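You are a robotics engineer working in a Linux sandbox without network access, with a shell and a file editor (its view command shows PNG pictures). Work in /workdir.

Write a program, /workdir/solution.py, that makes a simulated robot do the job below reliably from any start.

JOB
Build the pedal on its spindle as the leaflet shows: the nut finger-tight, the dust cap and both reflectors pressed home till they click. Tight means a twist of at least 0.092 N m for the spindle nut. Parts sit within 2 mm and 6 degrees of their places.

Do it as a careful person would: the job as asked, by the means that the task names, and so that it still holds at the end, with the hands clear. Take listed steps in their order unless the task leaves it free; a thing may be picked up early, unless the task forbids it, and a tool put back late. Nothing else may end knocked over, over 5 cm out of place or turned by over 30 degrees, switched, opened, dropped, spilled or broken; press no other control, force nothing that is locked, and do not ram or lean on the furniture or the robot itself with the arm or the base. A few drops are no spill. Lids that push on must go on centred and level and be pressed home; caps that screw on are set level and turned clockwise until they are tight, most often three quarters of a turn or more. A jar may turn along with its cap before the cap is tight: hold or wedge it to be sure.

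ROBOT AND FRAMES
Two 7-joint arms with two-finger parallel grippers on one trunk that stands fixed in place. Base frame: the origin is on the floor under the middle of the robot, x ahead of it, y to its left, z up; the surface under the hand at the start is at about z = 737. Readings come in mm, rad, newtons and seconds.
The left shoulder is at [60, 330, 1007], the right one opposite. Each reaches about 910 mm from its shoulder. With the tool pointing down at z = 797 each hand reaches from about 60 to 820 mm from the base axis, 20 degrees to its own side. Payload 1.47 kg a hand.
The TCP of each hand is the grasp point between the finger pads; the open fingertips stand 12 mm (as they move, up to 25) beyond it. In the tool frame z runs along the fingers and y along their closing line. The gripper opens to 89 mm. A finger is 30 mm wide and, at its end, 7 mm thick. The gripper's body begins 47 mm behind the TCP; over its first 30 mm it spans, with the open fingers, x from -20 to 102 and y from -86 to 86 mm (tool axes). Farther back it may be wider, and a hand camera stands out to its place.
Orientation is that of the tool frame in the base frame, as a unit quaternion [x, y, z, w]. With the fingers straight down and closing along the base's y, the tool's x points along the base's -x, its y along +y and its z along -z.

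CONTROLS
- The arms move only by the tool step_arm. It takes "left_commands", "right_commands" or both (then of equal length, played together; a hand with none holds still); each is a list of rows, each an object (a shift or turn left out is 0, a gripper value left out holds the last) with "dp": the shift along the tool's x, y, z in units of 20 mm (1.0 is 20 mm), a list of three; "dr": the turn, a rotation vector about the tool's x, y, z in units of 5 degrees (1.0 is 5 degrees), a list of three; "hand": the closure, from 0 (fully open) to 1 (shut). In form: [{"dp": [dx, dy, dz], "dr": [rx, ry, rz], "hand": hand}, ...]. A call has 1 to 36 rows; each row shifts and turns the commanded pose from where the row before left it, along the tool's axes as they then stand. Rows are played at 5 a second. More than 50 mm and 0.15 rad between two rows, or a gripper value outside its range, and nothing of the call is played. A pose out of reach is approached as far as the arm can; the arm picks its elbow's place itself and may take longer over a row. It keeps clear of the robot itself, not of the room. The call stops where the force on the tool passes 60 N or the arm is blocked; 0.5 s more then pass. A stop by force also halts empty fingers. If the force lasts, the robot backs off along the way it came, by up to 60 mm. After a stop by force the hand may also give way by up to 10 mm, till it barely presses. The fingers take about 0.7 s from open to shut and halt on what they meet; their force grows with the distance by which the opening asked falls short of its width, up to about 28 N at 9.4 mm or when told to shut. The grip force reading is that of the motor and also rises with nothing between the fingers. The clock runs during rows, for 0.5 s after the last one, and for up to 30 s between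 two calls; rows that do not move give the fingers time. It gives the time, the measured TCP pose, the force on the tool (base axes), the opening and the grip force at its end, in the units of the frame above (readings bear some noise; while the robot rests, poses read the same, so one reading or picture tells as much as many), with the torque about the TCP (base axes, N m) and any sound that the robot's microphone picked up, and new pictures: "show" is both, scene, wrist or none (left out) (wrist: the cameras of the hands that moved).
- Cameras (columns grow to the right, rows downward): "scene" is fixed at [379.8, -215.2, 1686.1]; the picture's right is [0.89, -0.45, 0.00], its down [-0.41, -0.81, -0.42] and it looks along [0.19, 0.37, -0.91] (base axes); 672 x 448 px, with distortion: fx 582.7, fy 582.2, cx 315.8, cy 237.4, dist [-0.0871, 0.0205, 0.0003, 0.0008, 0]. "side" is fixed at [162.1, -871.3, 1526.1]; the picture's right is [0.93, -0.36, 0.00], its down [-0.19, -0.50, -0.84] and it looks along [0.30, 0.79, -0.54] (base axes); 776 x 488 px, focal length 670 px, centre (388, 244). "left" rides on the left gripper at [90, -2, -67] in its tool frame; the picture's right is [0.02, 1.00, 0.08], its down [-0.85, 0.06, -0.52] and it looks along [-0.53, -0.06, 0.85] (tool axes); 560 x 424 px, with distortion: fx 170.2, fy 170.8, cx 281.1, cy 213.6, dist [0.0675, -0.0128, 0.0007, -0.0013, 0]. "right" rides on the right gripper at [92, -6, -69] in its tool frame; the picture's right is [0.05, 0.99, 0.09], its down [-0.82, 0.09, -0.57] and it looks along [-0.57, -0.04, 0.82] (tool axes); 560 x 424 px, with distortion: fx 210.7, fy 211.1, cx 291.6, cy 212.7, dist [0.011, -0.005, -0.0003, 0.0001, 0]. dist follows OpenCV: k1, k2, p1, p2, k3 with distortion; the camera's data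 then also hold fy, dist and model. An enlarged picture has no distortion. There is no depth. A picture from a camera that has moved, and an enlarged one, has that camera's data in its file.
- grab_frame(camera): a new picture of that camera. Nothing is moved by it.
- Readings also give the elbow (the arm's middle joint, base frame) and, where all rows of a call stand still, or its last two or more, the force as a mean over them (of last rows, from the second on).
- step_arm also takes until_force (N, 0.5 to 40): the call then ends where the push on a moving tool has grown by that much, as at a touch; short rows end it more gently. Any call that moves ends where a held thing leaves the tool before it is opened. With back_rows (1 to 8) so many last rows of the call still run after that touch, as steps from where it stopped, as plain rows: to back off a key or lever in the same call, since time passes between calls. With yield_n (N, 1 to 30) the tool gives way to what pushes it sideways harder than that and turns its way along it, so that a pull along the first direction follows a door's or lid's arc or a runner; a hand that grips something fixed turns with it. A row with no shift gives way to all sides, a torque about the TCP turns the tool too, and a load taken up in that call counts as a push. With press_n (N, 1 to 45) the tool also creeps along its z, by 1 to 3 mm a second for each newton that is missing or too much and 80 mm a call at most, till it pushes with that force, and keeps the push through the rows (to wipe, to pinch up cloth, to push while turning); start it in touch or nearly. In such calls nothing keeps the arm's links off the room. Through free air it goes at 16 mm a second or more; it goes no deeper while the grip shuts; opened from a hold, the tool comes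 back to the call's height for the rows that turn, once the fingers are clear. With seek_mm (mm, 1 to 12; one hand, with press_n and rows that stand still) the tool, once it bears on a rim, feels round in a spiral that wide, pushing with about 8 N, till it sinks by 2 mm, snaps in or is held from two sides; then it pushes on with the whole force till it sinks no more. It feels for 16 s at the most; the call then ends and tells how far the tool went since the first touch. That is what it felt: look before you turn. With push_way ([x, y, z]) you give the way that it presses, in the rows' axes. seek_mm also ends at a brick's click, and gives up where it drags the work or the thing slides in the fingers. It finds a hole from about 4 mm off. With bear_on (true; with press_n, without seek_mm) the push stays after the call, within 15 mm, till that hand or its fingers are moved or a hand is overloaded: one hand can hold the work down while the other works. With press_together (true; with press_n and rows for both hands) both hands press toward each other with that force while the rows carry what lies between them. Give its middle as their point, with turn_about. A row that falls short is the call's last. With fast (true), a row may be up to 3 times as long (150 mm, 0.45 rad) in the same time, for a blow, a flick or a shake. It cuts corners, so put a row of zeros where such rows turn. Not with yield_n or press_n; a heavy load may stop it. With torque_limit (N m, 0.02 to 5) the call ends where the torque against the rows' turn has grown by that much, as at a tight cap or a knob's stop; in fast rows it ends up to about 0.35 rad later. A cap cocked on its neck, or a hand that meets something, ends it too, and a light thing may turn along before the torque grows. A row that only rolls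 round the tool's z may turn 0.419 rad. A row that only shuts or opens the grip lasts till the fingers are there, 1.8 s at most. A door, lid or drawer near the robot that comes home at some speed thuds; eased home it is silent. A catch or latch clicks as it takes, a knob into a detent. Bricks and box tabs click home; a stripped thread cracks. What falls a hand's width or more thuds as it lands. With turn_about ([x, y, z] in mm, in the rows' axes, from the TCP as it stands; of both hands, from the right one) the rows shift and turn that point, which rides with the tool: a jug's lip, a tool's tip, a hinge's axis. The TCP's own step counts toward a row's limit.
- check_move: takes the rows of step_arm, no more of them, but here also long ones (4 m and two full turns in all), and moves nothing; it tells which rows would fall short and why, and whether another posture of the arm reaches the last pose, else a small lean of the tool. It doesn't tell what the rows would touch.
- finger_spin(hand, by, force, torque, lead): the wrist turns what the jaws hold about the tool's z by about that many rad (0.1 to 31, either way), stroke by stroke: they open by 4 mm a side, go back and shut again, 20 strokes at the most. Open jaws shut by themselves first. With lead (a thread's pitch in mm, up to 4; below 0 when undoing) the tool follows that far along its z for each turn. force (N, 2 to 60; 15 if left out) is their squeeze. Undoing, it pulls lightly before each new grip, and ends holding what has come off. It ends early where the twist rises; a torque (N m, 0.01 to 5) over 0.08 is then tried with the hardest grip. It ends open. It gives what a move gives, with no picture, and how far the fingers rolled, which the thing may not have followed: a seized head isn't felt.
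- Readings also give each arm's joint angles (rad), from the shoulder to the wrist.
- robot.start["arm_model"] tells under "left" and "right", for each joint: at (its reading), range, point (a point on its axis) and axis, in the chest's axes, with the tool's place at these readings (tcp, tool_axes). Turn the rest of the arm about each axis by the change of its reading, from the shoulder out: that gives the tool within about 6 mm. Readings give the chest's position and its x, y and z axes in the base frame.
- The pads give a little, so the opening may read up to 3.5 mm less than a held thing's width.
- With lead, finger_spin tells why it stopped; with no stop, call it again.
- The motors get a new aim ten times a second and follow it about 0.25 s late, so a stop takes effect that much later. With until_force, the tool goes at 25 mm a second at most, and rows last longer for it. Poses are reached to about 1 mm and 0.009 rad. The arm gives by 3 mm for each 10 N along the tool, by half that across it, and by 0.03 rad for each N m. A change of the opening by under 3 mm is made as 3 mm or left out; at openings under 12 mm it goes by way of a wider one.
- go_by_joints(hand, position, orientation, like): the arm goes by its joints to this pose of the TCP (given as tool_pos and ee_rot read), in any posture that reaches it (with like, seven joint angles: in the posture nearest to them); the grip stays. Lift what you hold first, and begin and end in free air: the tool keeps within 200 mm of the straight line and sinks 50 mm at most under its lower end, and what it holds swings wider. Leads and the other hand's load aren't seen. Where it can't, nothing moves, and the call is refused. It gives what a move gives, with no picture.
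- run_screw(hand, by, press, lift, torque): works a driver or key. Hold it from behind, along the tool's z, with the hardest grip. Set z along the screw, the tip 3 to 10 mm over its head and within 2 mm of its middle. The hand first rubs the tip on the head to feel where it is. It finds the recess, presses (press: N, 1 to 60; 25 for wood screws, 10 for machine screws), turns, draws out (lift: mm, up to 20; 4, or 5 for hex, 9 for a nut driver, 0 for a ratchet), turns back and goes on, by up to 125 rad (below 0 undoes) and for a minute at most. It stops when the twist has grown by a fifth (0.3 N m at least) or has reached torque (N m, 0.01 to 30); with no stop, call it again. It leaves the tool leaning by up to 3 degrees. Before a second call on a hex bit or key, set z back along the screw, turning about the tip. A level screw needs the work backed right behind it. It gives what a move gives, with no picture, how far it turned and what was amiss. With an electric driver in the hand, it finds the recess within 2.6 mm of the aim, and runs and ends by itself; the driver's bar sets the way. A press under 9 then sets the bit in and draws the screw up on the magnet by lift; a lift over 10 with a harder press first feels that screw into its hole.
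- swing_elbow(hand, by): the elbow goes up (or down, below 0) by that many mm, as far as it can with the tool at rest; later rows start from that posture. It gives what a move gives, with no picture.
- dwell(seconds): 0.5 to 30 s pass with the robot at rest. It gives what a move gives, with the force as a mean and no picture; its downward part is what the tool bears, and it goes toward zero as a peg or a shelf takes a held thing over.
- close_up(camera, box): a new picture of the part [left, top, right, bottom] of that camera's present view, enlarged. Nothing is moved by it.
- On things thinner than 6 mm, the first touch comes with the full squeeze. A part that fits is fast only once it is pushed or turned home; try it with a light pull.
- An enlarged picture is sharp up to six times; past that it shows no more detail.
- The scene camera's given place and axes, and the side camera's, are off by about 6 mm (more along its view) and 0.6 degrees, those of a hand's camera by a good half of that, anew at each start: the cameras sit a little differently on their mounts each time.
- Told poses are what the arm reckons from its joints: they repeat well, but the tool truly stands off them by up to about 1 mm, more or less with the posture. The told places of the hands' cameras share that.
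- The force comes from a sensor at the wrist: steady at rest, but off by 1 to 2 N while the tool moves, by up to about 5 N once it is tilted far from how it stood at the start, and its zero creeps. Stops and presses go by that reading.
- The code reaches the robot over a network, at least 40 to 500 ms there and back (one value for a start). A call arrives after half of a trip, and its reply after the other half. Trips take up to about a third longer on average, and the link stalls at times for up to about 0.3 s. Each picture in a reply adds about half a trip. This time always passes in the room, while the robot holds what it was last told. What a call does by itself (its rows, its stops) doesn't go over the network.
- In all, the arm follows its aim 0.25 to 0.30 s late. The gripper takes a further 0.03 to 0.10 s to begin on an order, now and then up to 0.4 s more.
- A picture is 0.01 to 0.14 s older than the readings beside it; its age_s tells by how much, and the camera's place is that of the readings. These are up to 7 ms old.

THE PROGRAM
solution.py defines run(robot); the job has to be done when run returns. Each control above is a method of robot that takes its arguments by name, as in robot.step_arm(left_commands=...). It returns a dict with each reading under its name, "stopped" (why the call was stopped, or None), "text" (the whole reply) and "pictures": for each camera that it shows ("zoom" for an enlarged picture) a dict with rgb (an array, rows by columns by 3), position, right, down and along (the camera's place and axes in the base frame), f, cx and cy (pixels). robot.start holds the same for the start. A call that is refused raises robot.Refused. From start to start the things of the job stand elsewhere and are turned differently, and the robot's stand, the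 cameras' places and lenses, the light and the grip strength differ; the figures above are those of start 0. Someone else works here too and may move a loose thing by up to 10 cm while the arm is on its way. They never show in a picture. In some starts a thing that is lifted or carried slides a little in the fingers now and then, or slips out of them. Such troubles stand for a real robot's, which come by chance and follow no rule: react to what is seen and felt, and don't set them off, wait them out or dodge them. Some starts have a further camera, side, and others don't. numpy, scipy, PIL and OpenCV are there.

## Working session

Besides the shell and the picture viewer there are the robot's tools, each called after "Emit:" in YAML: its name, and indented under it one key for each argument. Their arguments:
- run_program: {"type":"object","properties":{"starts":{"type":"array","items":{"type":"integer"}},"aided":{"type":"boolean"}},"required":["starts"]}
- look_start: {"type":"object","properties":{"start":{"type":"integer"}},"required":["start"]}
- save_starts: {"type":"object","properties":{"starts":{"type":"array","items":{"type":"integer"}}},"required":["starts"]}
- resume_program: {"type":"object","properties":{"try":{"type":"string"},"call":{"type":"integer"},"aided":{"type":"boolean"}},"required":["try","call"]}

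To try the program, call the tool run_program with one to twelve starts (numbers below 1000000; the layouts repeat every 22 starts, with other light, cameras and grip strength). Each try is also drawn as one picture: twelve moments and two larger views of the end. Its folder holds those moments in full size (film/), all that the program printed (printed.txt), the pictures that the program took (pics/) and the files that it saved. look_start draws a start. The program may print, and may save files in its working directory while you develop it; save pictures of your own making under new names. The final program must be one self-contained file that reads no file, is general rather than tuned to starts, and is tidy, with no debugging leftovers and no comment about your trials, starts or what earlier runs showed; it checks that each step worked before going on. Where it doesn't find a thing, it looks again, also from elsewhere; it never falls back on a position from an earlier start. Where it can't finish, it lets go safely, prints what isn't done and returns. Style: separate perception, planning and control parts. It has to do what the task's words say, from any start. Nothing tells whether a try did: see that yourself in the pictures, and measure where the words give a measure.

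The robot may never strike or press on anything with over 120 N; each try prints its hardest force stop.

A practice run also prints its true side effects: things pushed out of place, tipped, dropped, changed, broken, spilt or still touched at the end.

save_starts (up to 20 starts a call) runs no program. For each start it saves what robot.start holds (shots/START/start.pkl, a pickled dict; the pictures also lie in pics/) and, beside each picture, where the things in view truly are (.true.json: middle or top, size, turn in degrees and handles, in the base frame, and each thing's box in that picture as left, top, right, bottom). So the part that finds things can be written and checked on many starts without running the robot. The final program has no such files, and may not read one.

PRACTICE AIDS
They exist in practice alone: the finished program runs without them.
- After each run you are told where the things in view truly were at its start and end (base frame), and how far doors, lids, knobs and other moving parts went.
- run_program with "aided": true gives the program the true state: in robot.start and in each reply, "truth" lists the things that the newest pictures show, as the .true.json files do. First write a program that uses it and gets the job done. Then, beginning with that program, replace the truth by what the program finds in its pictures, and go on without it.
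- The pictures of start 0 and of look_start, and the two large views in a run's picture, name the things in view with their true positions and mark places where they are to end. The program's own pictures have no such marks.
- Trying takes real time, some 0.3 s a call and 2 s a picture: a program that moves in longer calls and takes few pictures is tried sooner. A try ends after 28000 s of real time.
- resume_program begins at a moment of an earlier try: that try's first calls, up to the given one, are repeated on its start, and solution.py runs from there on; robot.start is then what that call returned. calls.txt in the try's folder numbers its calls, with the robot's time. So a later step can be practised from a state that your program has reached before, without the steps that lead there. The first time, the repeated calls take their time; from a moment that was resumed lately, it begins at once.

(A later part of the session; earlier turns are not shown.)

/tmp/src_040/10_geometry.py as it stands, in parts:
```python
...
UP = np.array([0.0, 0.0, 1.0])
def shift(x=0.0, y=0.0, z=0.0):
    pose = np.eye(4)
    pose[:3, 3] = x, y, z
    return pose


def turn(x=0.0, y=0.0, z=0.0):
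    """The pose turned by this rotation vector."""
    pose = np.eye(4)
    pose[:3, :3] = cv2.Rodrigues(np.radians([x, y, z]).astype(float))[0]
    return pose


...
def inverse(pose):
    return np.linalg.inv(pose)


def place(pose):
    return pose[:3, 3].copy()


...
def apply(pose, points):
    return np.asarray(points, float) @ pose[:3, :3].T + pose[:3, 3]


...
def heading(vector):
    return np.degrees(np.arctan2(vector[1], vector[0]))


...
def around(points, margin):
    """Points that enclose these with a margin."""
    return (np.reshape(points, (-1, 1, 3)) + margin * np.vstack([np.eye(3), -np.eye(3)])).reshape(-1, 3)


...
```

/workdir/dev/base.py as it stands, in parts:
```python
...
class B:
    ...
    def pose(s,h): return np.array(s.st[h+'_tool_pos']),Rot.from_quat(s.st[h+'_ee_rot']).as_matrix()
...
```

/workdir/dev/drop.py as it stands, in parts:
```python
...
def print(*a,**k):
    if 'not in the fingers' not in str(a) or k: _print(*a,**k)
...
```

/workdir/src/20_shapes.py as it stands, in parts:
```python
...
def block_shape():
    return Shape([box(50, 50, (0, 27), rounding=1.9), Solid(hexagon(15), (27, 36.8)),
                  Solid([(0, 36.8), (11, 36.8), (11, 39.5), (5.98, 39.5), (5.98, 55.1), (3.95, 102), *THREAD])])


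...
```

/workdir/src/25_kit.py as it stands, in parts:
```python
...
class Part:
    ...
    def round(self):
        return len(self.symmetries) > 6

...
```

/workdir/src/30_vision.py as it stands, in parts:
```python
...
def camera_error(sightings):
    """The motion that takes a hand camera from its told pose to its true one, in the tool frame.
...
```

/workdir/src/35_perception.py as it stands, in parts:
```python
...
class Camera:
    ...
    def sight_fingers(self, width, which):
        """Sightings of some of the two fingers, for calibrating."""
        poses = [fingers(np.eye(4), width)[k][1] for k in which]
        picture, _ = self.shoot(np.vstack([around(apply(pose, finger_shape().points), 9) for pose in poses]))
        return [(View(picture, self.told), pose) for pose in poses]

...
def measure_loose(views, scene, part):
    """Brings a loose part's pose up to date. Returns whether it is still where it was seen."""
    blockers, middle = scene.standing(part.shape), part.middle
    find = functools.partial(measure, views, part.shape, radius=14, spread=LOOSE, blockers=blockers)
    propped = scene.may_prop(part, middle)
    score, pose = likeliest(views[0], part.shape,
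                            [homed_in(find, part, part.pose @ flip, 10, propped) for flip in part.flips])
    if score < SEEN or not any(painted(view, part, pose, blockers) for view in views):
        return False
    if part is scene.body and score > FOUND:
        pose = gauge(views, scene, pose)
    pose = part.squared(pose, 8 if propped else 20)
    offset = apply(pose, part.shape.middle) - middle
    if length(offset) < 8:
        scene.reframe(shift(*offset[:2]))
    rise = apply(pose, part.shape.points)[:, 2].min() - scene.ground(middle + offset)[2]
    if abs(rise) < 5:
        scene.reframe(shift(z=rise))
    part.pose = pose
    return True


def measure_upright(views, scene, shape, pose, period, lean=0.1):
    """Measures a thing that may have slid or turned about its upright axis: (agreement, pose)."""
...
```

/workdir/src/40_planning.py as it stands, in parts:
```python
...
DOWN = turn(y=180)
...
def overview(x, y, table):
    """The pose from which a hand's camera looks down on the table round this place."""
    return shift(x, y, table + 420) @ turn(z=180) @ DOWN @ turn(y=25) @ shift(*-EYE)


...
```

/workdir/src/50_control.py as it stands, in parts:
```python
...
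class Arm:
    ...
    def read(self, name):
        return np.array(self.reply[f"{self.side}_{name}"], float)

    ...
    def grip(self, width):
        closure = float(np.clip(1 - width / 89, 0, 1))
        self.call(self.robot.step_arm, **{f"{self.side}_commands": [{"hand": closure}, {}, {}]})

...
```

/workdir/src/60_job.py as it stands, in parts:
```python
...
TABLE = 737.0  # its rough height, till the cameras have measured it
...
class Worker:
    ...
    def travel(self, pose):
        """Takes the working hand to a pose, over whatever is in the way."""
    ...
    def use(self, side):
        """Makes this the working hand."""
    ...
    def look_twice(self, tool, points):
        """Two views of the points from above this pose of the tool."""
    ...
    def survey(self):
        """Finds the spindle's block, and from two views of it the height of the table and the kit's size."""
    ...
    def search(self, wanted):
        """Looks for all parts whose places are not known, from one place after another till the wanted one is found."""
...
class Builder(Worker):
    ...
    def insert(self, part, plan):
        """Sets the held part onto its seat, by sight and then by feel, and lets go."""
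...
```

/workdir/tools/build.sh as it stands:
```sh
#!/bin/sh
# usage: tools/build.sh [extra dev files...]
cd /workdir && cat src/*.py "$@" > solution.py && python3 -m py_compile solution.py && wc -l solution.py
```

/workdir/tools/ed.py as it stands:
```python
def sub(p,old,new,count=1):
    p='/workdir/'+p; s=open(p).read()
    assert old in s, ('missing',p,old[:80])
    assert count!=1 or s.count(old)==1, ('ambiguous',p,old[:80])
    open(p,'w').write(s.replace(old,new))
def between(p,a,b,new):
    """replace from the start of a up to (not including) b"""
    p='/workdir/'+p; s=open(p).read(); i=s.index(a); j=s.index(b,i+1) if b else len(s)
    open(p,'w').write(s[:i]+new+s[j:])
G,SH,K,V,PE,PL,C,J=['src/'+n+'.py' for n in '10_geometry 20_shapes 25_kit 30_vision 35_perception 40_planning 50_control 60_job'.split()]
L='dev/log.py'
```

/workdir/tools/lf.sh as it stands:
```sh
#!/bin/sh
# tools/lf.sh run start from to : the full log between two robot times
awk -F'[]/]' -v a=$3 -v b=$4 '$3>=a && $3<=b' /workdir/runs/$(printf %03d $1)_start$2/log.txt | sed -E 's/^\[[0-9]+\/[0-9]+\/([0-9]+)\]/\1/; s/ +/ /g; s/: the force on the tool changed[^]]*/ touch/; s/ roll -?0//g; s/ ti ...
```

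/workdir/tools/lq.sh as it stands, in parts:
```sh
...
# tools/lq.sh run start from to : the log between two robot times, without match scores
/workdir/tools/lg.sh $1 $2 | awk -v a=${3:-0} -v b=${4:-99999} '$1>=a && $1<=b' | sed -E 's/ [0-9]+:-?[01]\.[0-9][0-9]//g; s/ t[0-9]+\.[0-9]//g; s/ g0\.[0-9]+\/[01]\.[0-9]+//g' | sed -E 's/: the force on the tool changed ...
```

Emit:
run_program:
  starts: [239,240,241,242,243,244,245,246,247,248,249,250]

```text
start 239: the program ran to its end; ended at 824 s after 613 calls; force stops 0; side effects: none; picture: runs/066_start239/film.png
truly, at the start (base frame, mm): pedal seal middle [574.0, -112.0, 758.0], turned -88.0 degrees; red sealed bearing middle [599.0, 155.0, 759.0], turned 73.0 degrees; pedal body middle [639.0, -128.0, 787.0], turned 160.0 degrees; green sealed bearing middle [665.0, 149.0, 760.0], turned -96.0 degrees; spindle nut middle [571.0, 47.0, 753.0], turned 160.0 degrees; dust cap middle [825.0, -181.0, 748.0], turned -125.0 degrees; pedal reflector middle [715.0, -111.0, 773.0], turned 77.0 degrees; pedal reflector middle [741.0, -114.0, 773.0], turned 93.0 degrees; spindle block middle [638.0, 16.0, 811.0], turned -96.0 degrees; pedal board middle [666.0, 14.0, 750.0], turned -96.0 degrees
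truly, at the end (base frame, mm): pedal seal middle [640.0, 17.0, 788.0], turned -123.0 degrees; red sealed bearing middle [640.0, 17.0, 792.0], turned 65.0 degrees; pedal body middle [640.0, 17.0, 825.0], turned -97.0 degrees; green sealed bearing middle [640.0, 17.0, 860.0], turned -124.0 degrees; spindle nut middle [572.0, 48.0, 753.0], turned 160.0 degrees; dust cap middle [825.0, -181.0, 748.0], turned -125.0 degrees; pedal reflector middle [716.0, -110.0, 773.0], turned 77.0 degrees; pedal reflector middle [742.0, -113.0, 773.0], turned 92.0 degrees
seal: fitted
red bearing: fitted
body: fitted
green bearing: fitted
nut: it could not be taken from where it was last seen
nut: it could not be taken from where it was last seen
nut: it could not be taken from where it was last seen
nut: it could not be taken from where it was last seen
nut: it could not be taken from where it was last seen
nut: it could not be taken from where it was last seen
nut: it could not be taken from where it was last seen
nut: it could not be taken from where it was last seen
Stopped, as the nut could not be fitted. Not done: nut, dust cap, first reflector, second reflector.
real 856 cpu 113 views 118 elbow 365.1

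start 240: the program ran to its end; ended at 1371 s after 902 calls; force stops 0; side effects: none; picture: runs/066_start240/film.png
truly, at the start (base frame, mm): pedal seal middle [693.0, 99.0, 755.0], turned 98.0 degrees; red sealed bearing middle [623.0, 103.0, 756.0], turned 69.0 degrees; pedal body middle [731.0, 189.0, 774.0], turned -107.0 degrees; green sealed bearing middle [608.0, -178.0, 757.0], turned -99.0 degrees; spindle nut middle [733.0, 76.0, 750.0], turned -92.0 degrees; dust cap middle [655.0, -262.0, 744.0], turned -150.0 degrees; pedal reflector middle [745.0, -145.0, 771.0], turned 93.0 degrees; pedal reflector middle [768.0, -166.0, 771.0], turned 95.0 degrees; spindle block middle [669.0, -41.0, 810.0], turned -93.0 degrees; pedal board middle [698.0, -42.0, 747.0], turned -93.0 degrees
truly, at the end (base frame, mm): pedal seal middle [670.0, -40.0, 786.0], turned 106.0 degrees; red sealed bearing middle [670.0, -40.0, 791.0], turned 61.0 degrees; pedal body middle [670.0, -39.0, 825.0], turned -92.0 degrees; green sealed bearing middle [670.0, -40.0, 861.0], turned -30.0 degrees; spindle nut middle [670.0, -40.0, 869.0], turned 40.0 degrees; dust cap middle [671.0, -39.0, 871.0], turned -144.0 degrees; pedal reflector middle [669.0, -80.0, 828.0], turned 87.0 degrees; pedal reflector middle [672.0, 1.0, 828.0], turned 88.0 degrees
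seal: fitted
red bearing: fitted
body: fitted
green bearing: fitted
nut: fitted
dust cap: fitted
first reflector: fitted
second reflector: fitted
real 1519 cpu 121 views 109 elbow 388.1

start 241: the program ran to its end; ended at 1215 s after 819 calls; force stops 0; side effects: none; picture: runs/066_start241/film.png
truly, at the start (base frame, mm): pedal seal middle [552.0, -49.0, 765.0], turned 78.0 degrees; red sealed bearing middle [530.0, 230.0, 766.0], turned -69.0 degrees; pedal body middle [728.0, 193.0, 795.0], turned -105.0 degrees; green sealed bearing middle [598.0, 236.0, 766.0], turned 101.0 degrees; spindle nut middle [502.0, 168.0, 759.0], turned -176.0 degrees; dust cap middle [675.0, 331.0, 753.0], turned -174.0 degrees; pedal reflector middle [708.0, 4.0, 780.0], turned 93.0 degrees; pedal reflector middle [717.0, -24.0, 780.0], turned 86.0 degrees; spindle block middle [594.0, 94.0, 819.0], turned -86.0 degrees; pedal board middle [623.0, 97.0, 756.0], turned -86.0 degrees
truly, at the end (base frame, mm): pedal seal middle [595.0, 95.0, 796.0], turned 102.0 degrees; red sealed bearing middle [595.0, 95.0, 800.0], turned -79.0 degrees; pedal body middle [595.0, 95.0, 834.0], turned 96.0 degrees; green sealed bearing middle [595.0, 95.0, 871.0], turned 73.0 degrees; spindle nut middle [595.0, 95.0, 879.0], turned -104.0 degrees; dust cap middle [595.0, 95.0, 879.0], turned 164.0 degrees; pedal reflector middle [591.0, 135.0, 837.0], turned 97.0 degrees; pedal reflector middle [600.0, 54.0, 837.0], turned 96.0 degrees
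seal: fitted
red bearing: fitted
body: fitted
green bearing: fitted
nut: fitted
dust cap: fitted
first reflector: fitted
second reflector: fitted
real 1300 cpu 135 views 119 elbow 472.0

start 242: the program ran to its end; ended at 1367 s after 937 calls; force stops 0; side effects: none; picture: runs/066_start242/film.png
truly, at the start (base frame, mm): pedal seal middle [530.0, 157.0, 759.0], turned 93.0 degrees; red sealed bearing middle [603.0, 165.0, 760.0], turned 95.0 degrees; pedal body middle [431.0, 3.0, 753.0], turned -82.0 degrees; green sealed bearing middle [560.0, -131.0, 761.0], turned 94.0 degrees; spindle nut middle [530.0, -115.0, 754.0], turned -59.0 degrees; dust cap middle [640.0, 265.0, 748.0], turned -144.0 degrees; pedal reflector middle [696.0, -73.0, 775.0], turned 80.0 degrees; pedal reflector middle [741.0, -105.0, 775.0], turned -92.0 degrees; spindle block middle [600.0, 19.0, 815.0], turned -84.0 degrees; pedal board middle [630.0, 22.0, 750.0], turned -84.0 degrees
truly, at the end (base frame, mm): pedal seal middle [602.0, 21.0, 791.0], turned 83.0 degrees; red sealed bearing middle [602.0, 21.0, 796.0], turned 91.0 degrees; pedal body middle [602.0, 21.0, 831.0], turned 97.0 degrees; green sealed bearing middle [602.0, 21.0, 868.0], turned 108.0 degrees; spindle nut middle [602.0, 21.0, 877.0], turned -24.0 degrees; dust cap middle [602.0, 21.0, 877.0], turned -168.0 degrees; pedal reflector middle [597.0, 62.0, 834.0], turned 98.0 degrees; pedal reflector middle [608.0, -21.0, 834.0], turned -85.0 degrees
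seal: fitted
red bearing: fitted
body: fitted
green bearing: fitted
nut: fitted
dust cap: fitted
first reflector: fitted
second reflector: fitted
real 1539 cpu 125 views 120 elbow 363.0

start 243: the program ran to its end; ended at 1712 s after 1092 calls; force stops 0; side effects: none; picture: runs/066_start243/film.png
truly, at the start (base frame, mm): pedal seal middle [574.0, -111.0, 765.0], turned 91.0 degrees; red sealed bearing middle [621.0, 176.0, 766.0], turned 74.0 degrees; pedal body middle [524.0, 180.0, 784.0], turned 14.0 degrees; green sealed bearing middle [689.0, 165.0, 767.0], turned -83.0 degrees; spindle nut middle [784.0, -33.0, 760.0], turned -89.0 degrees; dust cap middle [508.0, -80.0, 754.0], turned -70.0 degrees; pedal reflector middle [736.0, -107.0, 781.0], turned 90.0 degrees; pedal reflector middle [741.0, -152.0, 781.0], turned 83.0 degrees; spindle block middle [651.0, 25.0, 822.0], turned -99.0 degrees; pedal board middle [681.0, 20.0, 756.0], turned -99.0 degrees
truly, at the end (base frame, mm): pedal seal middle [652.0, 24.0, 797.0], turned 118.0 degrees; red sealed bearing middle [653.0, 24.0, 802.0], turned 55.0 degrees; pedal body middle [652.0, 24.0, 837.0], turned 80.0 degrees; green sealed bearing middle [652.0, 24.0, 875.0], turned -143.0 degrees; spindle nut middle [652.0, 24.0, 883.0], turned -167.0 degrees; dust cap middle [652.0, 24.0, 884.0], turned -46.0 degrees; pedal reflector middle [659.0, 65.0, 840.0], turned 80.0 degrees; pedal reflector middle [645.0, -17.0, 840.0], turned 81.0 degrees
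seal: fitted
red bearing: fitted
body: fitted
green bearing: fitted
nut: fitted
dust cap: fitted
first reflector: it did not go on
first reflector: fitted
second reflector: the second reflector is not in the fingers
second reflector: fitted
real 2004 cpu 152 views 148 elbow 341.1

start 244: the program ran to its end; ended at 2503 s after 1758 calls; force stops 0; side effects: none; picture: runs/066_start244/film.png
truly, at the start (base frame, mm): pedal seal middle [673.0, 142.0, 758.0], turned 71.0 degrees; red sealed bearing middle [606.0, 143.0, 759.0], turned -91.0 degrees; pedal body middle [616.0, 237.0, 777.0], turned -144.0 degrees; green sealed bearing middle [603.0, -141.0, 760.0], turned 87.0 degrees; spindle nut middle [518.0, 87.0, 741.0], turned 93.0 degrees; dust cap middle [516.0, 159.0, 747.0], turned 60.0 degrees; pedal reflector middle [754.0, -126.0, 774.0], turned 80.0 degrees; pedal reflector middle [759.0, -168.0, 774.0], turned 72.0 degrees; spindle block middle [659.0, 0.0, 814.0], turned -91.0 degrees
truly, at the end (base frame, mm): pedal seal middle [661.0, 15.0, 790.0], turned 56.0 degrees; red sealed bearing middle [661.0, 15.0, 795.0], turned -102.0 degrees; pedal body middle [661.0, 15.0, 829.0], turned -91.0 degrees; green sealed bearing middle [661.0, 15.0, 866.0], turned -20.0 degrees; spindle nut middle [660.0, 15.0, 874.0], turned 104.0 degrees; dust cap middle [661.0, 15.0, 875.0], turned -19.0 degrees; pedal reflector middle [660.0, -26.0, 832.0], turned 88.0 degrees; pedal reflector middle [661.0, 56.0, 832.0], turned 91.0 degrees
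seal: fitted
red bearing: fitted
body: fitted
green bearing: it has turned in the fingers
green bearing: fitted
nut: fitted
dust cap: the dust cap is not in the fingers
dust cap: fitted
first reflector: it could not be taken from where it was last seen
first reflector: it could not be taken from where it was last seen
first reflector: fitted
second reflector: it could not be taken from where it was last seen
second reflector: the second reflector is not in the fingers
second reflector: the hand met something on its way in
second reflector: the hand met something on its way in
second reflector: it could not be taken from where it was last seen
second reflector: fitted
real 2735 cpu 235 views 220 elbow 403.0

start 245: the program ran to its end; ended at 1448 s after 860 calls; force stops 0; side effects: none; picture: runs/066_start245/film.png
truly, at the start (base frame, mm): pedal seal middle [550.0, 58.0, 757.0], turned 88.0 degrees; red sealed bearing middle [616.0, 65.0, 758.0], turned -98.0 degrees; pedal body middle [475.0, 119.0, 774.0], turned 156.0 degrees; green sealed bearing middle [586.0, -210.0, 758.0], turned -65.0 degrees; spindle nut middle [674.0, 19.0, 752.0], turned -121.0 degrees; dust cap middle [721.0, -54.0, 757.0], turned -51.0 degrees; pedal reflector middle [723.0, -135.0, 772.0], turned 88.0 degrees; pedal reflector middle [750.0, -214.0, 772.0], turned 86.0 degrees; spindle block middle [619.0, -69.0, 809.0], turned -82.0 degrees; pedal board middle [647.0, -66.0, 748.0], turned -82.0 degrees
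truly, at the end (base frame, mm): pedal seal middle [620.0, -68.0, 787.0], turned 78.0 degrees; red sealed bearing middle [620.0, -68.0, 791.0], turned -57.0 degrees; pedal body middle [620.0, -68.0, 824.0], turned -83.0 degrees; green sealed bearing middle [620.0, -68.0, 859.0], turned -82.0 degrees; spindle nut middle [620.0, -68.0, 867.0], turned 98.0 degrees; dust cap middle [620.0, -68.0, 867.0], turned -14.0 degrees; pedal reflector middle [615.0, -29.0, 827.0], turned 98.0 degrees; pedal reflector middle [625.0, -107.0, 827.0], turned 97.0 degrees
seal: fitted
red bearing: fitted
body: fitted
green bearing: fitted
nut: it could not be taken from where it was last seen
nut: fitted
dust cap: fitted
first reflector: fitted
second reflector: fitted
real 1668 cpu 142 views 122 elbow 419.0

start 246: the program ran to its end; ended at 1852 s after 1177 calls; force stops 0; side effects: none; picture: runs/066_start246/film.png
truly, at the start (base frame, mm): pedal seal middle [573.0, 102.0, 755.0], turned 98.0 degrees; red sealed bearing middle [642.0, 99.0, 756.0], turned 65.0 degrees; pedal body middle [789.0, 148.0, 774.0], turned -95.0 degrees; green sealed bearing middle [559.0, -178.0, 757.0], turned 89.0 degrees; spindle nut middle [648.0, -135.0, 750.0], turned -100.0 degrees; dust cap middle [644.0, 140.0, 756.0], turned 137.0 degrees; pedal reflector middle [730.0, -159.0, 771.0], turned 82.0 degrees; pedal reflector middle [716.0, -207.0, 771.0], turned 113.0 degrees; spindle block middle [619.0, -41.0, 810.0], turned -93.0 degrees; pedal board middle [647.0, -42.0, 747.0], turned -93.0 degrees
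truly, at the end (base frame, mm): pedal seal middle [622.0, -39.0, 786.0], turned 44.0 degrees; red sealed bearing middle [622.0, -39.0, 791.0], turned 57.0 degrees; pedal body middle [622.0, -39.0, 825.0], turned -93.0 degrees; green sealed bearing middle [622.0, -39.0, 861.0], turned 94.0 degrees; spindle nut middle [622.0, -39.0, 869.0], turned 144.0 degrees; dust cap middle [621.0, -39.0, 870.0], turned 124.0 degrees; pedal reflector middle [619.0, -79.0, 828.0], turned 86.0 degrees; pedal reflector middle [624.0, 1.0, 828.0], turned 89.0 degrees
seal: fitted
red bearing: fitted
body: fitted
green bearing: fitted
nut: fitted
dust cap: fitted
first reflector: the first reflector is not in the fingers
first reflector: the first reflector is not in the fingers
first reflector: it could not be taken from where it was last seen
first reflector: fitted
second reflector: fitted
real 1837 cpu 157 views 145 elbow 376.0

start 247: the program ran to its end; ended at 1202 s after 840 calls; force stops 0; side effects: none; picture: runs/066_start247/film.png
truly, at the start (base frame, mm): pedal seal middle [571.0, -69.0, 769.0], turned 76.0 degrees; red sealed bearing middle [566.0, 199.0, 770.0], turned 70.0 degrees; pedal body middle [738.0, -156.0, 787.0], turned -108.0 degrees; green sealed bearing middle [630.0, 201.0, 770.0], turned 90.0 degrees; spindle nut middle [614.0, 226.0, 764.0], turned -61.0 degrees; dust cap middle [632.0, -152.0, 758.0], turned 67.0 degrees; pedal reflector middle [718.0, -38.0, 784.0], turned 97.0 degrees; pedal reflector middle [724.0, -70.0, 784.0], turned 91.0 degrees; spindle block middle [619.0, 66.0, 821.0], turned -89.0 degrees; pedal board middle [647.0, 67.0, 761.0], turned -89.0 degrees
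truly, at the end (base frame, mm): pedal seal middle [621.0, 66.0, 799.0], turned 92.0 degrees; red sealed bearing middle [621.0, 66.0, 803.0], turned 46.0 degrees; pedal body middle [621.0, 67.0, 836.0], turned -91.0 degrees; green sealed bearing middle [621.0, 67.0, 870.0], turned 81.0 degrees; spindle nut middle [621.0, 67.0, 878.0], turned -140.0 degrees; dust cap middle [621.0, 66.0, 879.0], turned 79.0 degrees; pedal reflector middle [621.0, 105.0, 839.0], turned 89.0 degrees; pedal reflector middle [620.0, 28.0, 838.0], turned 89.0 degrees
seal: fitted
red bearing: fitted
body: fitted
green bearing: fitted
nut: fitted
dust cap: fitted
first reflector: fitted
second reflector: fitted
real 1445 cpu 118 views 106 elbow 371.9

start 248: the program ran to its end; ended at 1555 s after 1001 calls; force stops 0; side effects: none; picture: runs/066_start248/film.png
truly, at the start (base frame, mm): pedal seal middle [556.0, 37.0, 770.0], turned -82.0 degrees; red sealed bearing middle [540.0, 311.0, 771.0], turned -85.0 degrees; pedal body middle [602.0, 356.0, 799.0], turned 7.0 degrees; green sealed bearing middle [605.0, 315.0, 772.0], turned 107.0 degrees; spindle nut middle [668.0, 47.0, 765.0], turned -36.0 degrees; dust cap middle [743.0, 286.0, 771.0], turned 77.0 degrees; pedal reflector middle [693.0, 83.0, 785.0], turned 94.0 degrees; pedal reflector middle [693.0, 33.0, 785.0], turned 107.0 degrees; spindle block middle [600.0, 177.0, 824.0], turned -87.0 degrees; pedal board middle [628.0, 179.0, 762.0], turned -87.0 degrees
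truly, at the end (base frame, mm): pedal seal middle [602.0, 180.0, 800.0], turned -73.0 degrees; red sealed bearing middle [602.0, 179.0, 805.0], turned 175.0 degrees; pedal body middle [602.0, 179.0, 838.0], turned -88.0 degrees; green sealed bearing middle [602.0, 179.0, 874.0], turned 85.0 degrees; spindle nut middle [602.0, 180.0, 882.0], turned 35.0 degrees; dust cap middle [602.0, 179.0, 882.0], turned 84.0 degrees; pedal reflector middle [601.0, 219.0, 841.0], turned 92.0 degrees; pedal reflector middle [604.0, 140.0, 841.0], turned 91.0 degrees; spindle block middle [602.0, 180.0, 824.0], turned -87.0 degrees; pedal board middle [631.0, 181.0, 762.0], turned -87.0 degrees
seal: fitted
red bearing: the hand met something on its way in
red bearing: the hand met something on its way in
red bearing: fitted
body: fitted
green bearing: fitted
nut: fitted
dust cap: fitted
first reflector: fitted
second reflector: fitted
real 1984 cpu 164 views 128 elbow 427.0

start 249: the program ran to its end; ended at 1436 s after 929 calls; force stops 0; side effects: none; picture: runs/066_start249/film.png
truly, at the start (base frame, mm): pedal seal middle [587.0, 75.0, 770.0], turned 107.0 degrees; red sealed bearing middle [590.0, -205.0, 771.0], turned -80.0 degrees; pedal body middle [559.0, 157.0, 788.0], turned 24.0 degrees; green sealed bearing middle [654.0, 76.0, 771.0], turned -71.0 degrees; spindle nut middle [634.0, -289.0, 753.0], turned -50.0 degrees; dust cap middle [514.0, -107.0, 759.0], turned 66.0 degrees; pedal reflector middle [727.0, -168.0, 785.0], turned 93.0 degrees; pedal reflector middle [745.0, -223.0, 785.0], turned -78.0 degrees; spindle block middle [642.0, -64.0, 824.0], turned -89.0 degrees; pedal board middle [670.0, -64.0, 761.0], turned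 -89.0 degrees
truly, at the end (base frame, mm): pedal seal middle [644.0, -63.0, 801.0], turned 96.0 degrees; red sealed bearing middle [644.0, -63.0, 805.0], turned -115.0 degrees; pedal body middle [644.0, -63.0, 839.0], turned -90.0 degrees; green sealed bearing middle [644.0, -63.0, 876.0], turned -36.0 degrees; spindle nut middle [644.0, -63.0, 884.0], turned -19.0 degrees; dust cap middle [644.0, -63.0, 884.0], turned 120.0 degrees; pedal reflector middle [644.0, -23.0, 842.0], turned 91.0 degrees; pedal reflector middle [644.0, -104.0, 842.0], turned -91.0 degrees
seal: the hand met something on its way in
seal: fitted
red bearing: fitted
body: fitted
green bearing: fitted
nut: fitted
dust cap: fitted
first reflector: fitted
second reflector: fitted
real 1632 cpu 126 views 117 elbow 363.0

start 250: the program ran to its end; ended at 1219 s after 761 calls; force stops 0; side effects: none; picture: runs/066_start250/film.png
truly, at the start (base frame, mm): pedal seal middle [576.0, -236.0, 756.0], turned -101.0 degrees; red sealed bearing middle [555.0, 50.0, 757.0], turned -77.0 degrees; pedal body middle [746.0, -18.0, 787.0], turned 32.0 degrees; green sealed bearing middle [624.0, 55.0, 758.0], turned -79.0 degrees; spindle nut middle [487.0, -139.0, 739.0], turned 74.0 degrees; dust cap middle [524.0, -29.0, 757.0], turned -19.0 degrees; pedal reflector middle [751.0, -160.0, 772.0], turned 110.0 degrees; pedal reflector middle [722.0, -211.0, 772.0], turned 110.0 degrees; spindle block middle [620.0, -90.0, 812.0], turned -86.0 degrees; pedal board middle [649.0, -87.0, 747.0], turned -86.0 degrees
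truly, at the end (base frame, mm): pedal seal middle [621.0, -90.0, 788.0], turned -98.0 degrees; red sealed bearing middle [620.0, -90.0, 793.0], turned -97.0 degrees; pedal body middle [621.0, -90.0, 827.0], turned 93.0 degrees; green sealed bearing middle [621.0, -90.0, 865.0], turned -93.0 degrees; spindle nut middle [620.0, -90.0, 873.0], turned -110.0 degrees; dust cap middle [621.0, -91.0, 874.0], turned -32.0 degrees; pedal reflector middle [618.0, -49.0, 831.0], turned 94.0 degrees; pedal reflector middle [623.0, -132.0, 830.0], turned 92.0 degrees
seal: fitted
red bearing: fitted
body: fitted
green bearing: fitted
nut: fitted
dust cap: fitted
first reflector: fitted
second reflector: fitted
real 1345 cpu 127 views 107 elbow 362.0
```

```bash
cd /workdir; W=260 tools/lf.sh 66 239 0 9999 | grep -i "nut" | cut -c1-250 | head -30
```

```text
40 recognise nut [571.2 46.92 756.41] -> 0.95 [570.13 46.89 752.54] yaw 38.6 v17:0.93 v17:0.95 
538 transfer nut right cost 6.0 w 12 pick [558. 53. 780.] face -21 lean -5 end [647. 3. 901.] face 114 lean -5 h 7.0 foot [-12.62 0. 28.03]
564 loose nut True [572.14 47.61 752.06] [572.14 47.61 747.88] yaw 39.8 table 742.2 v58:0.67 v59:0.74 =0.67 t0.6 
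564 transfer nut None
564 DRAGPLAN nut None
578 recognise nut [572.8 47.88 757.17] -> 0.84 [573.75 46.66 753.27] yaw 40.2 v65:0.82 v65:0.84 
578 transfer nut right cost 6.5 w 12 pick [560. 52. 780.] face -20 lean -5 end [647. 3. 901.] face 114 lean -5 h 7.0 foot [-12.62 0. 28.03]
597 loose nut True [572.19 47.56 752.1 ] [572.19 47.56 747.92] yaw 39.6 table 742.2 v66:0.68 v67:0.75 =0.69 t0.4 
597 transfer nut None
597 DRAGPLAN nut None
617 recognise nut [571.2 46.05 757.17] -> 0.73 [570.89 48.79 753.27] yaw 36.4 v73:0.72 v73:0.73 
617 transfer nut right cost 5.9 w 12 pick [557. 55. 780.] face -24 lean -5 end [645. 4. 901.] face 114 lean -5 h 7.0 foot [-12.62 0. 28.03]
637 loose nut True [572.48 47.37 751.68] [572.48 47.37 747.5 ] yaw 39.8 table 742.2 v74:0.66 v75:0.75 =0.63 t0.8 
637 transfer nut None
637 DRAGPLAN nut None
651 recognise nut [572.8 46.86 757.17] -> 0.66 [573.15 44.94 753.27] yaw 39.9 v81:0.65 v81:0.66 
651 recognise nut [ 764.4 -168.74 757.17] -> 0.47 [ 759.23 -164.62 759.57] yaw -3.1 tilt 90.0 v82:0.44 v82:0.51 v82:0.47 v82:0.39 
651 recognise nut [ 534.4 -147.94 757.17] -> 0.37 [ 540.19 -144.57 759.47] yaw -3.0 tilt 90.0 v83:0.40 v83:0.40 v83:0.46 v83:0.46 
651 recognise nut [748.4 -98.74 757.17] -> 0.27 [ 750.39 -105.92 759.33] yaw 42.6 tilt 90.0 v84:0.52 v84:0.72 
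651 transfer nut right cost 6.0 w 12 pick [559. 50. 780.] face -20 lean -5 end [646. 0. 901.] face 114 lean -5 h 7.0 foot [-12.62 0. 28.03]
672 loose nut True [571.97 47.6 752.38] [571.97 47.6 748.19] yaw 39.7 table 742.2 v85:0.69 v86:0.74 =0.69 t0.7 
672 transfer nut None
672 DRAGPLAN nut None
685 recognise nut [573.2 49.01 757.17] -> 0.84 [571.83 48.55 753.27] yaw 38.5 v92:0.84 v92:0.84 
685 transfer nut right cost 6.0 w 12 pick [558. 54. 780.] face -22 lean -5 end [646. 4. 901.] face 114 lean -5 h 7.0 foot [-12.62 0. 28.03]
703 loose nut True [571.98 47.64 752.19] [571.98 47.64 748. ] yaw 39.6 table 742.2 v93:0.69 v94:0.74 =0.68 t0.5 
703 transfer nut None
703 DRAGPLAN nut None
724 recognise nut [569.4 47.31 757.17] -> 0.71 [571.26 48.51 753.27] yaw 41.0 v100:0.71 v100:0.71 
724 transfer nut right cost 6.0 w 12 pick [557. 53. 780.] face -19 lean -5 end [645. 4. 901.] face 114 lean -5 h 7.0 foot [-12.62 0. 28.03]
```

```bash
cd /workdir && W=200 tools/lf.sh 66 239 0 560 | grep "calib\|size_block\|loose\|fixture\|mounted green\|touch green" | sed -E 's/ v[0-9]+:[-0-9.]+//g' | cut -c1-170 | tail -32
```

```text
24 calib 0.39 [-3.64 0.89 4.35] [ 0.21 0.24 -0.24]
32 size_block [637.46 16.52 752.54] yaw 84.4 0.9274 
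63 loose seal True [ 574.84 -111.61 762.82] [ 574.84 -111.61 760.92] yaw -0.2 table 742.4 =0.87 t1.8 
83 fixture True [638.64 16.66 753.12] yaw -5.6 =0.76 t0.1
117 calib 0.46 [ 7.77 -1.36 -1.63] [0.24 0.14 0.22]
129 fixture True [639.38 17.45 748.58] yaw -5.5 =0.80 t0.3
227 fixture True [640.16 17.99 748.69] yaw -5.4 =0.72 t0.2
245 loose red bearing True [600.91 157.35 758.7 ] [600.91 157.35 755.91] yaw 4.9 table 737.4 =0.93 t0.8 
262 fixture True [640.13 18.16 747.67] yaw -5.5 =0.79 t0.2
301 fixture True [640.44 18.3 748.03] yaw -5.5 =0.74 t0.2
319 loose body True [ 640.55 -126.34 785.84] [ 640.55 -126.34 747.77] yaw 159.6 table 736.7 =0.78 t0.2 =0.78 t0.2 =0.62 t179.7 =
345 fixture True [639.7 17.56 748.41] yaw -5.6 =0.76 t0.2
385 fixture True [639.55 17.74 748.15] yaw -5.6 body [0.12 0.22 0.34] yaw -164.7 =0.73 t0.2 =0.73 t0.1 g0.924/0.925
398 fixture True [639.54 17.56 748.24] yaw -5.6 body [ 0.15 0.25 -0. ] yaw -164.7 =0.80 t0.2 =0.76 t0.2 g0.929/0.925 =0.84 t0.0
422 fixture True [639.55 17.47 748.37] yaw -5.5 body [ 0.11 0.12 -0. ] yaw -90.0 =0.72 t0.3 =0.31 t0.2 =0.79 t0.2 g0.926/0.925 =
445 loose green bearing True [666.36 149.6 763.69] [666.36 149.6 760.45] yaw -9.8 table 741.9 =0.91 t0.6 
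464 fixture True [639.65 17.28 753.5 ] yaw -5.6 body [ 0.11 0.07 -0. ] yaw -90.1 =0.73 t0.2 =0.76 t0.1 g0.928/0.925 =0.82 t0.0
484 touch green bearing left cost 0.8 w 0 end [640. 17. 896.] face 144 lean -0 h None foot [ 0. 0. 35.23]
489 fixture True [639.69 17.39 753.55] yaw -5.6 body [ 0.17 0.09 -0. ] yaw -90.1 =0.68 t0.1 =0.67 t0.1 g0.927/0.925 =0.68 t0.0
489 mounted green bearing True [-0.15 0.31 10.89] yaw -1.3 tilt 0.5 high 85 =0.88 t0.5 
489 touch green bearing left cost 0.8 w 0 end [640. 17. 896.] face 144 lean -0 h None foot [ 0. 0. 35.23]
538 fixture True [640.57 16.89 753.27] yaw -5.6 body [-0.28 -0.09 -0. ] yaw -91.7 =0.60 t0.2 =0.62 t0.2 =0.76 t0.2 g0.928/0.925 
538 mounted green bearing True [-0.52 0.17 0.12] yaw -0.0 tilt 0.3 high -35 =0.86 t0.3 
```

```bash
cd /workdir && python3 - <<'E'
import glob,re,numpy as np
R=[]
for f in sorted(glob.glob('runs/0[456]*/log.txt')):
    L=open(f).read().split('\n'); side=None; Z={'left':[],'right':[]}; cal=[]
    for l in L:
        m=re.search(r' (left|right) cost',l)
        if m: side=m[1]
        m=re.search(r'calib (\S+)',l)
        if m: cal.append(float(m[1]))
        m=re.search(r'fixture True \[(.*?)\]',l)
        if m and side: Z[side].append([float(x) for x in m[1].split()])
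    if Z['left'] and Z['right'] and len(cal)>=2: R.append((round(float(np.median(Z['left'],0)[2]-np.median(Z['right'],0)[2]),1),cal,f[6:-8].replace('_start','/')))
d=np.array([r[0] for r in R]); print(len(R),d.mean().round(2),d.std().round(2),np.percentile(abs(d),[50,90,99,100]))
print(sorted(R,key=lambda r:-abs(r[0]))[:12])
c=np.array([min(r[1]) for r in R])
for lo,hi in((0,.4),(.4,.45),(.45,.5),(.5,.6),(.6,1)): s=(c>=lo)&(c<hi); print(lo,hi,s.sum(),np.sqrt((d[s]**2).mean()).round(2) if s.any() else '')
E
```

```text
91 0.02 1.52 [0.8 2.7 4.2 5.1]
[(5.1, [0.39, 0.46], '66/239'), (-4.1, [0.34, 0.48], '66/244'), (4.0, [0.36, 0.55], '41/166'), (3.6, [0.47, 0.57], '66/241'), (3.5, [0.39, 0.54], '40/114'), (3.4, [0.37, 0.52], '41/176'), (3.0, [0.51, 0.38], '47/191'), (-3.0, [0.51, 0.45], '54/217'), (-2.7, [0.52, 0.41], '54/220'), (2.7, [0.54, 0.46], '64/230'), (2.3, [0.49, 0.53], '41/146'), (-2.3, [0.46, 0.53], '44/165')]
0 0.4 13 2.9
0.4 0.45 14 1.34
0.45 0.5 15 1.76
0.5 0.6 49 0.77
0.6 1 0 
```

```bash
cd /workdir && diff -r src src_066.bak && echo same; python3 - <<'E'
import sys; sys.path.insert(0,'/workdir/tools')
from ed import *
sub(PE,'''    if abs(rise) < 5:
''','''    if abs(rise) < 8:  # more than the two hands' cameras differ by, less than the board is thick
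''')
E
cat > dev/caltest.py <<'E'

# ---- dev: calibrates each camera at all three places, and measures the block's height with each result ----
def run(robot):
    b=Builder(robot); b.survey(); sc=b.scene
    T=[t for t in robot.grab_frame(camera='scene')['truth']+robot.start['truth'] if 'block' in t['name']][0]
    z0=T['centre'][2]-66.5*sc.scale
    for side in ('left','right'):
        b.use(side); arm,cam=b.arm,b.cameras[side]; C=[]
        for x,y in ((560,280),(600,120),(660,300)):
            b.travel(overview(x,np.copysign(y,arm.shoulder[1]),TABLE)); arm.grip(24)
            s=cam.sight_fingers(arm.width,(0,1)); arm.grip(89)
            s+=[q for k in (0,1) for q in cam.sight_fingers(arm.width,(k,))]; C.append((*camera_error(s),s))
        C.append((*camera_error(sum((c[2] for c in C),[])),None))
        way=heading(place(sc.block)-arm.shoulder)
        tool=shift(*place(sc.block)+150*UP)@turn(z=way+180)@DOWN@turn(y=10)
        arm.grip(70); vs=b.look_twice(tool,around(apply(sc.block,sc.block_shape.points),7)); tools=[v.pose@inverse(cam.mount) for v in vs]
        out=[]
        for score,err,_ in C:
            for v,t in zip(vs,tools): v.pose=t@err@cam.told
            s,p=measure_upright(vs,sc,sc.block_shape,sc.block,90); out.append(f'{score:.2f}:{p[2,3]-z0:+.1f}')
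        print(side,*out)
E
tools/build.sh dev/caltest.py
```

```text
same
2374 solution.py
```

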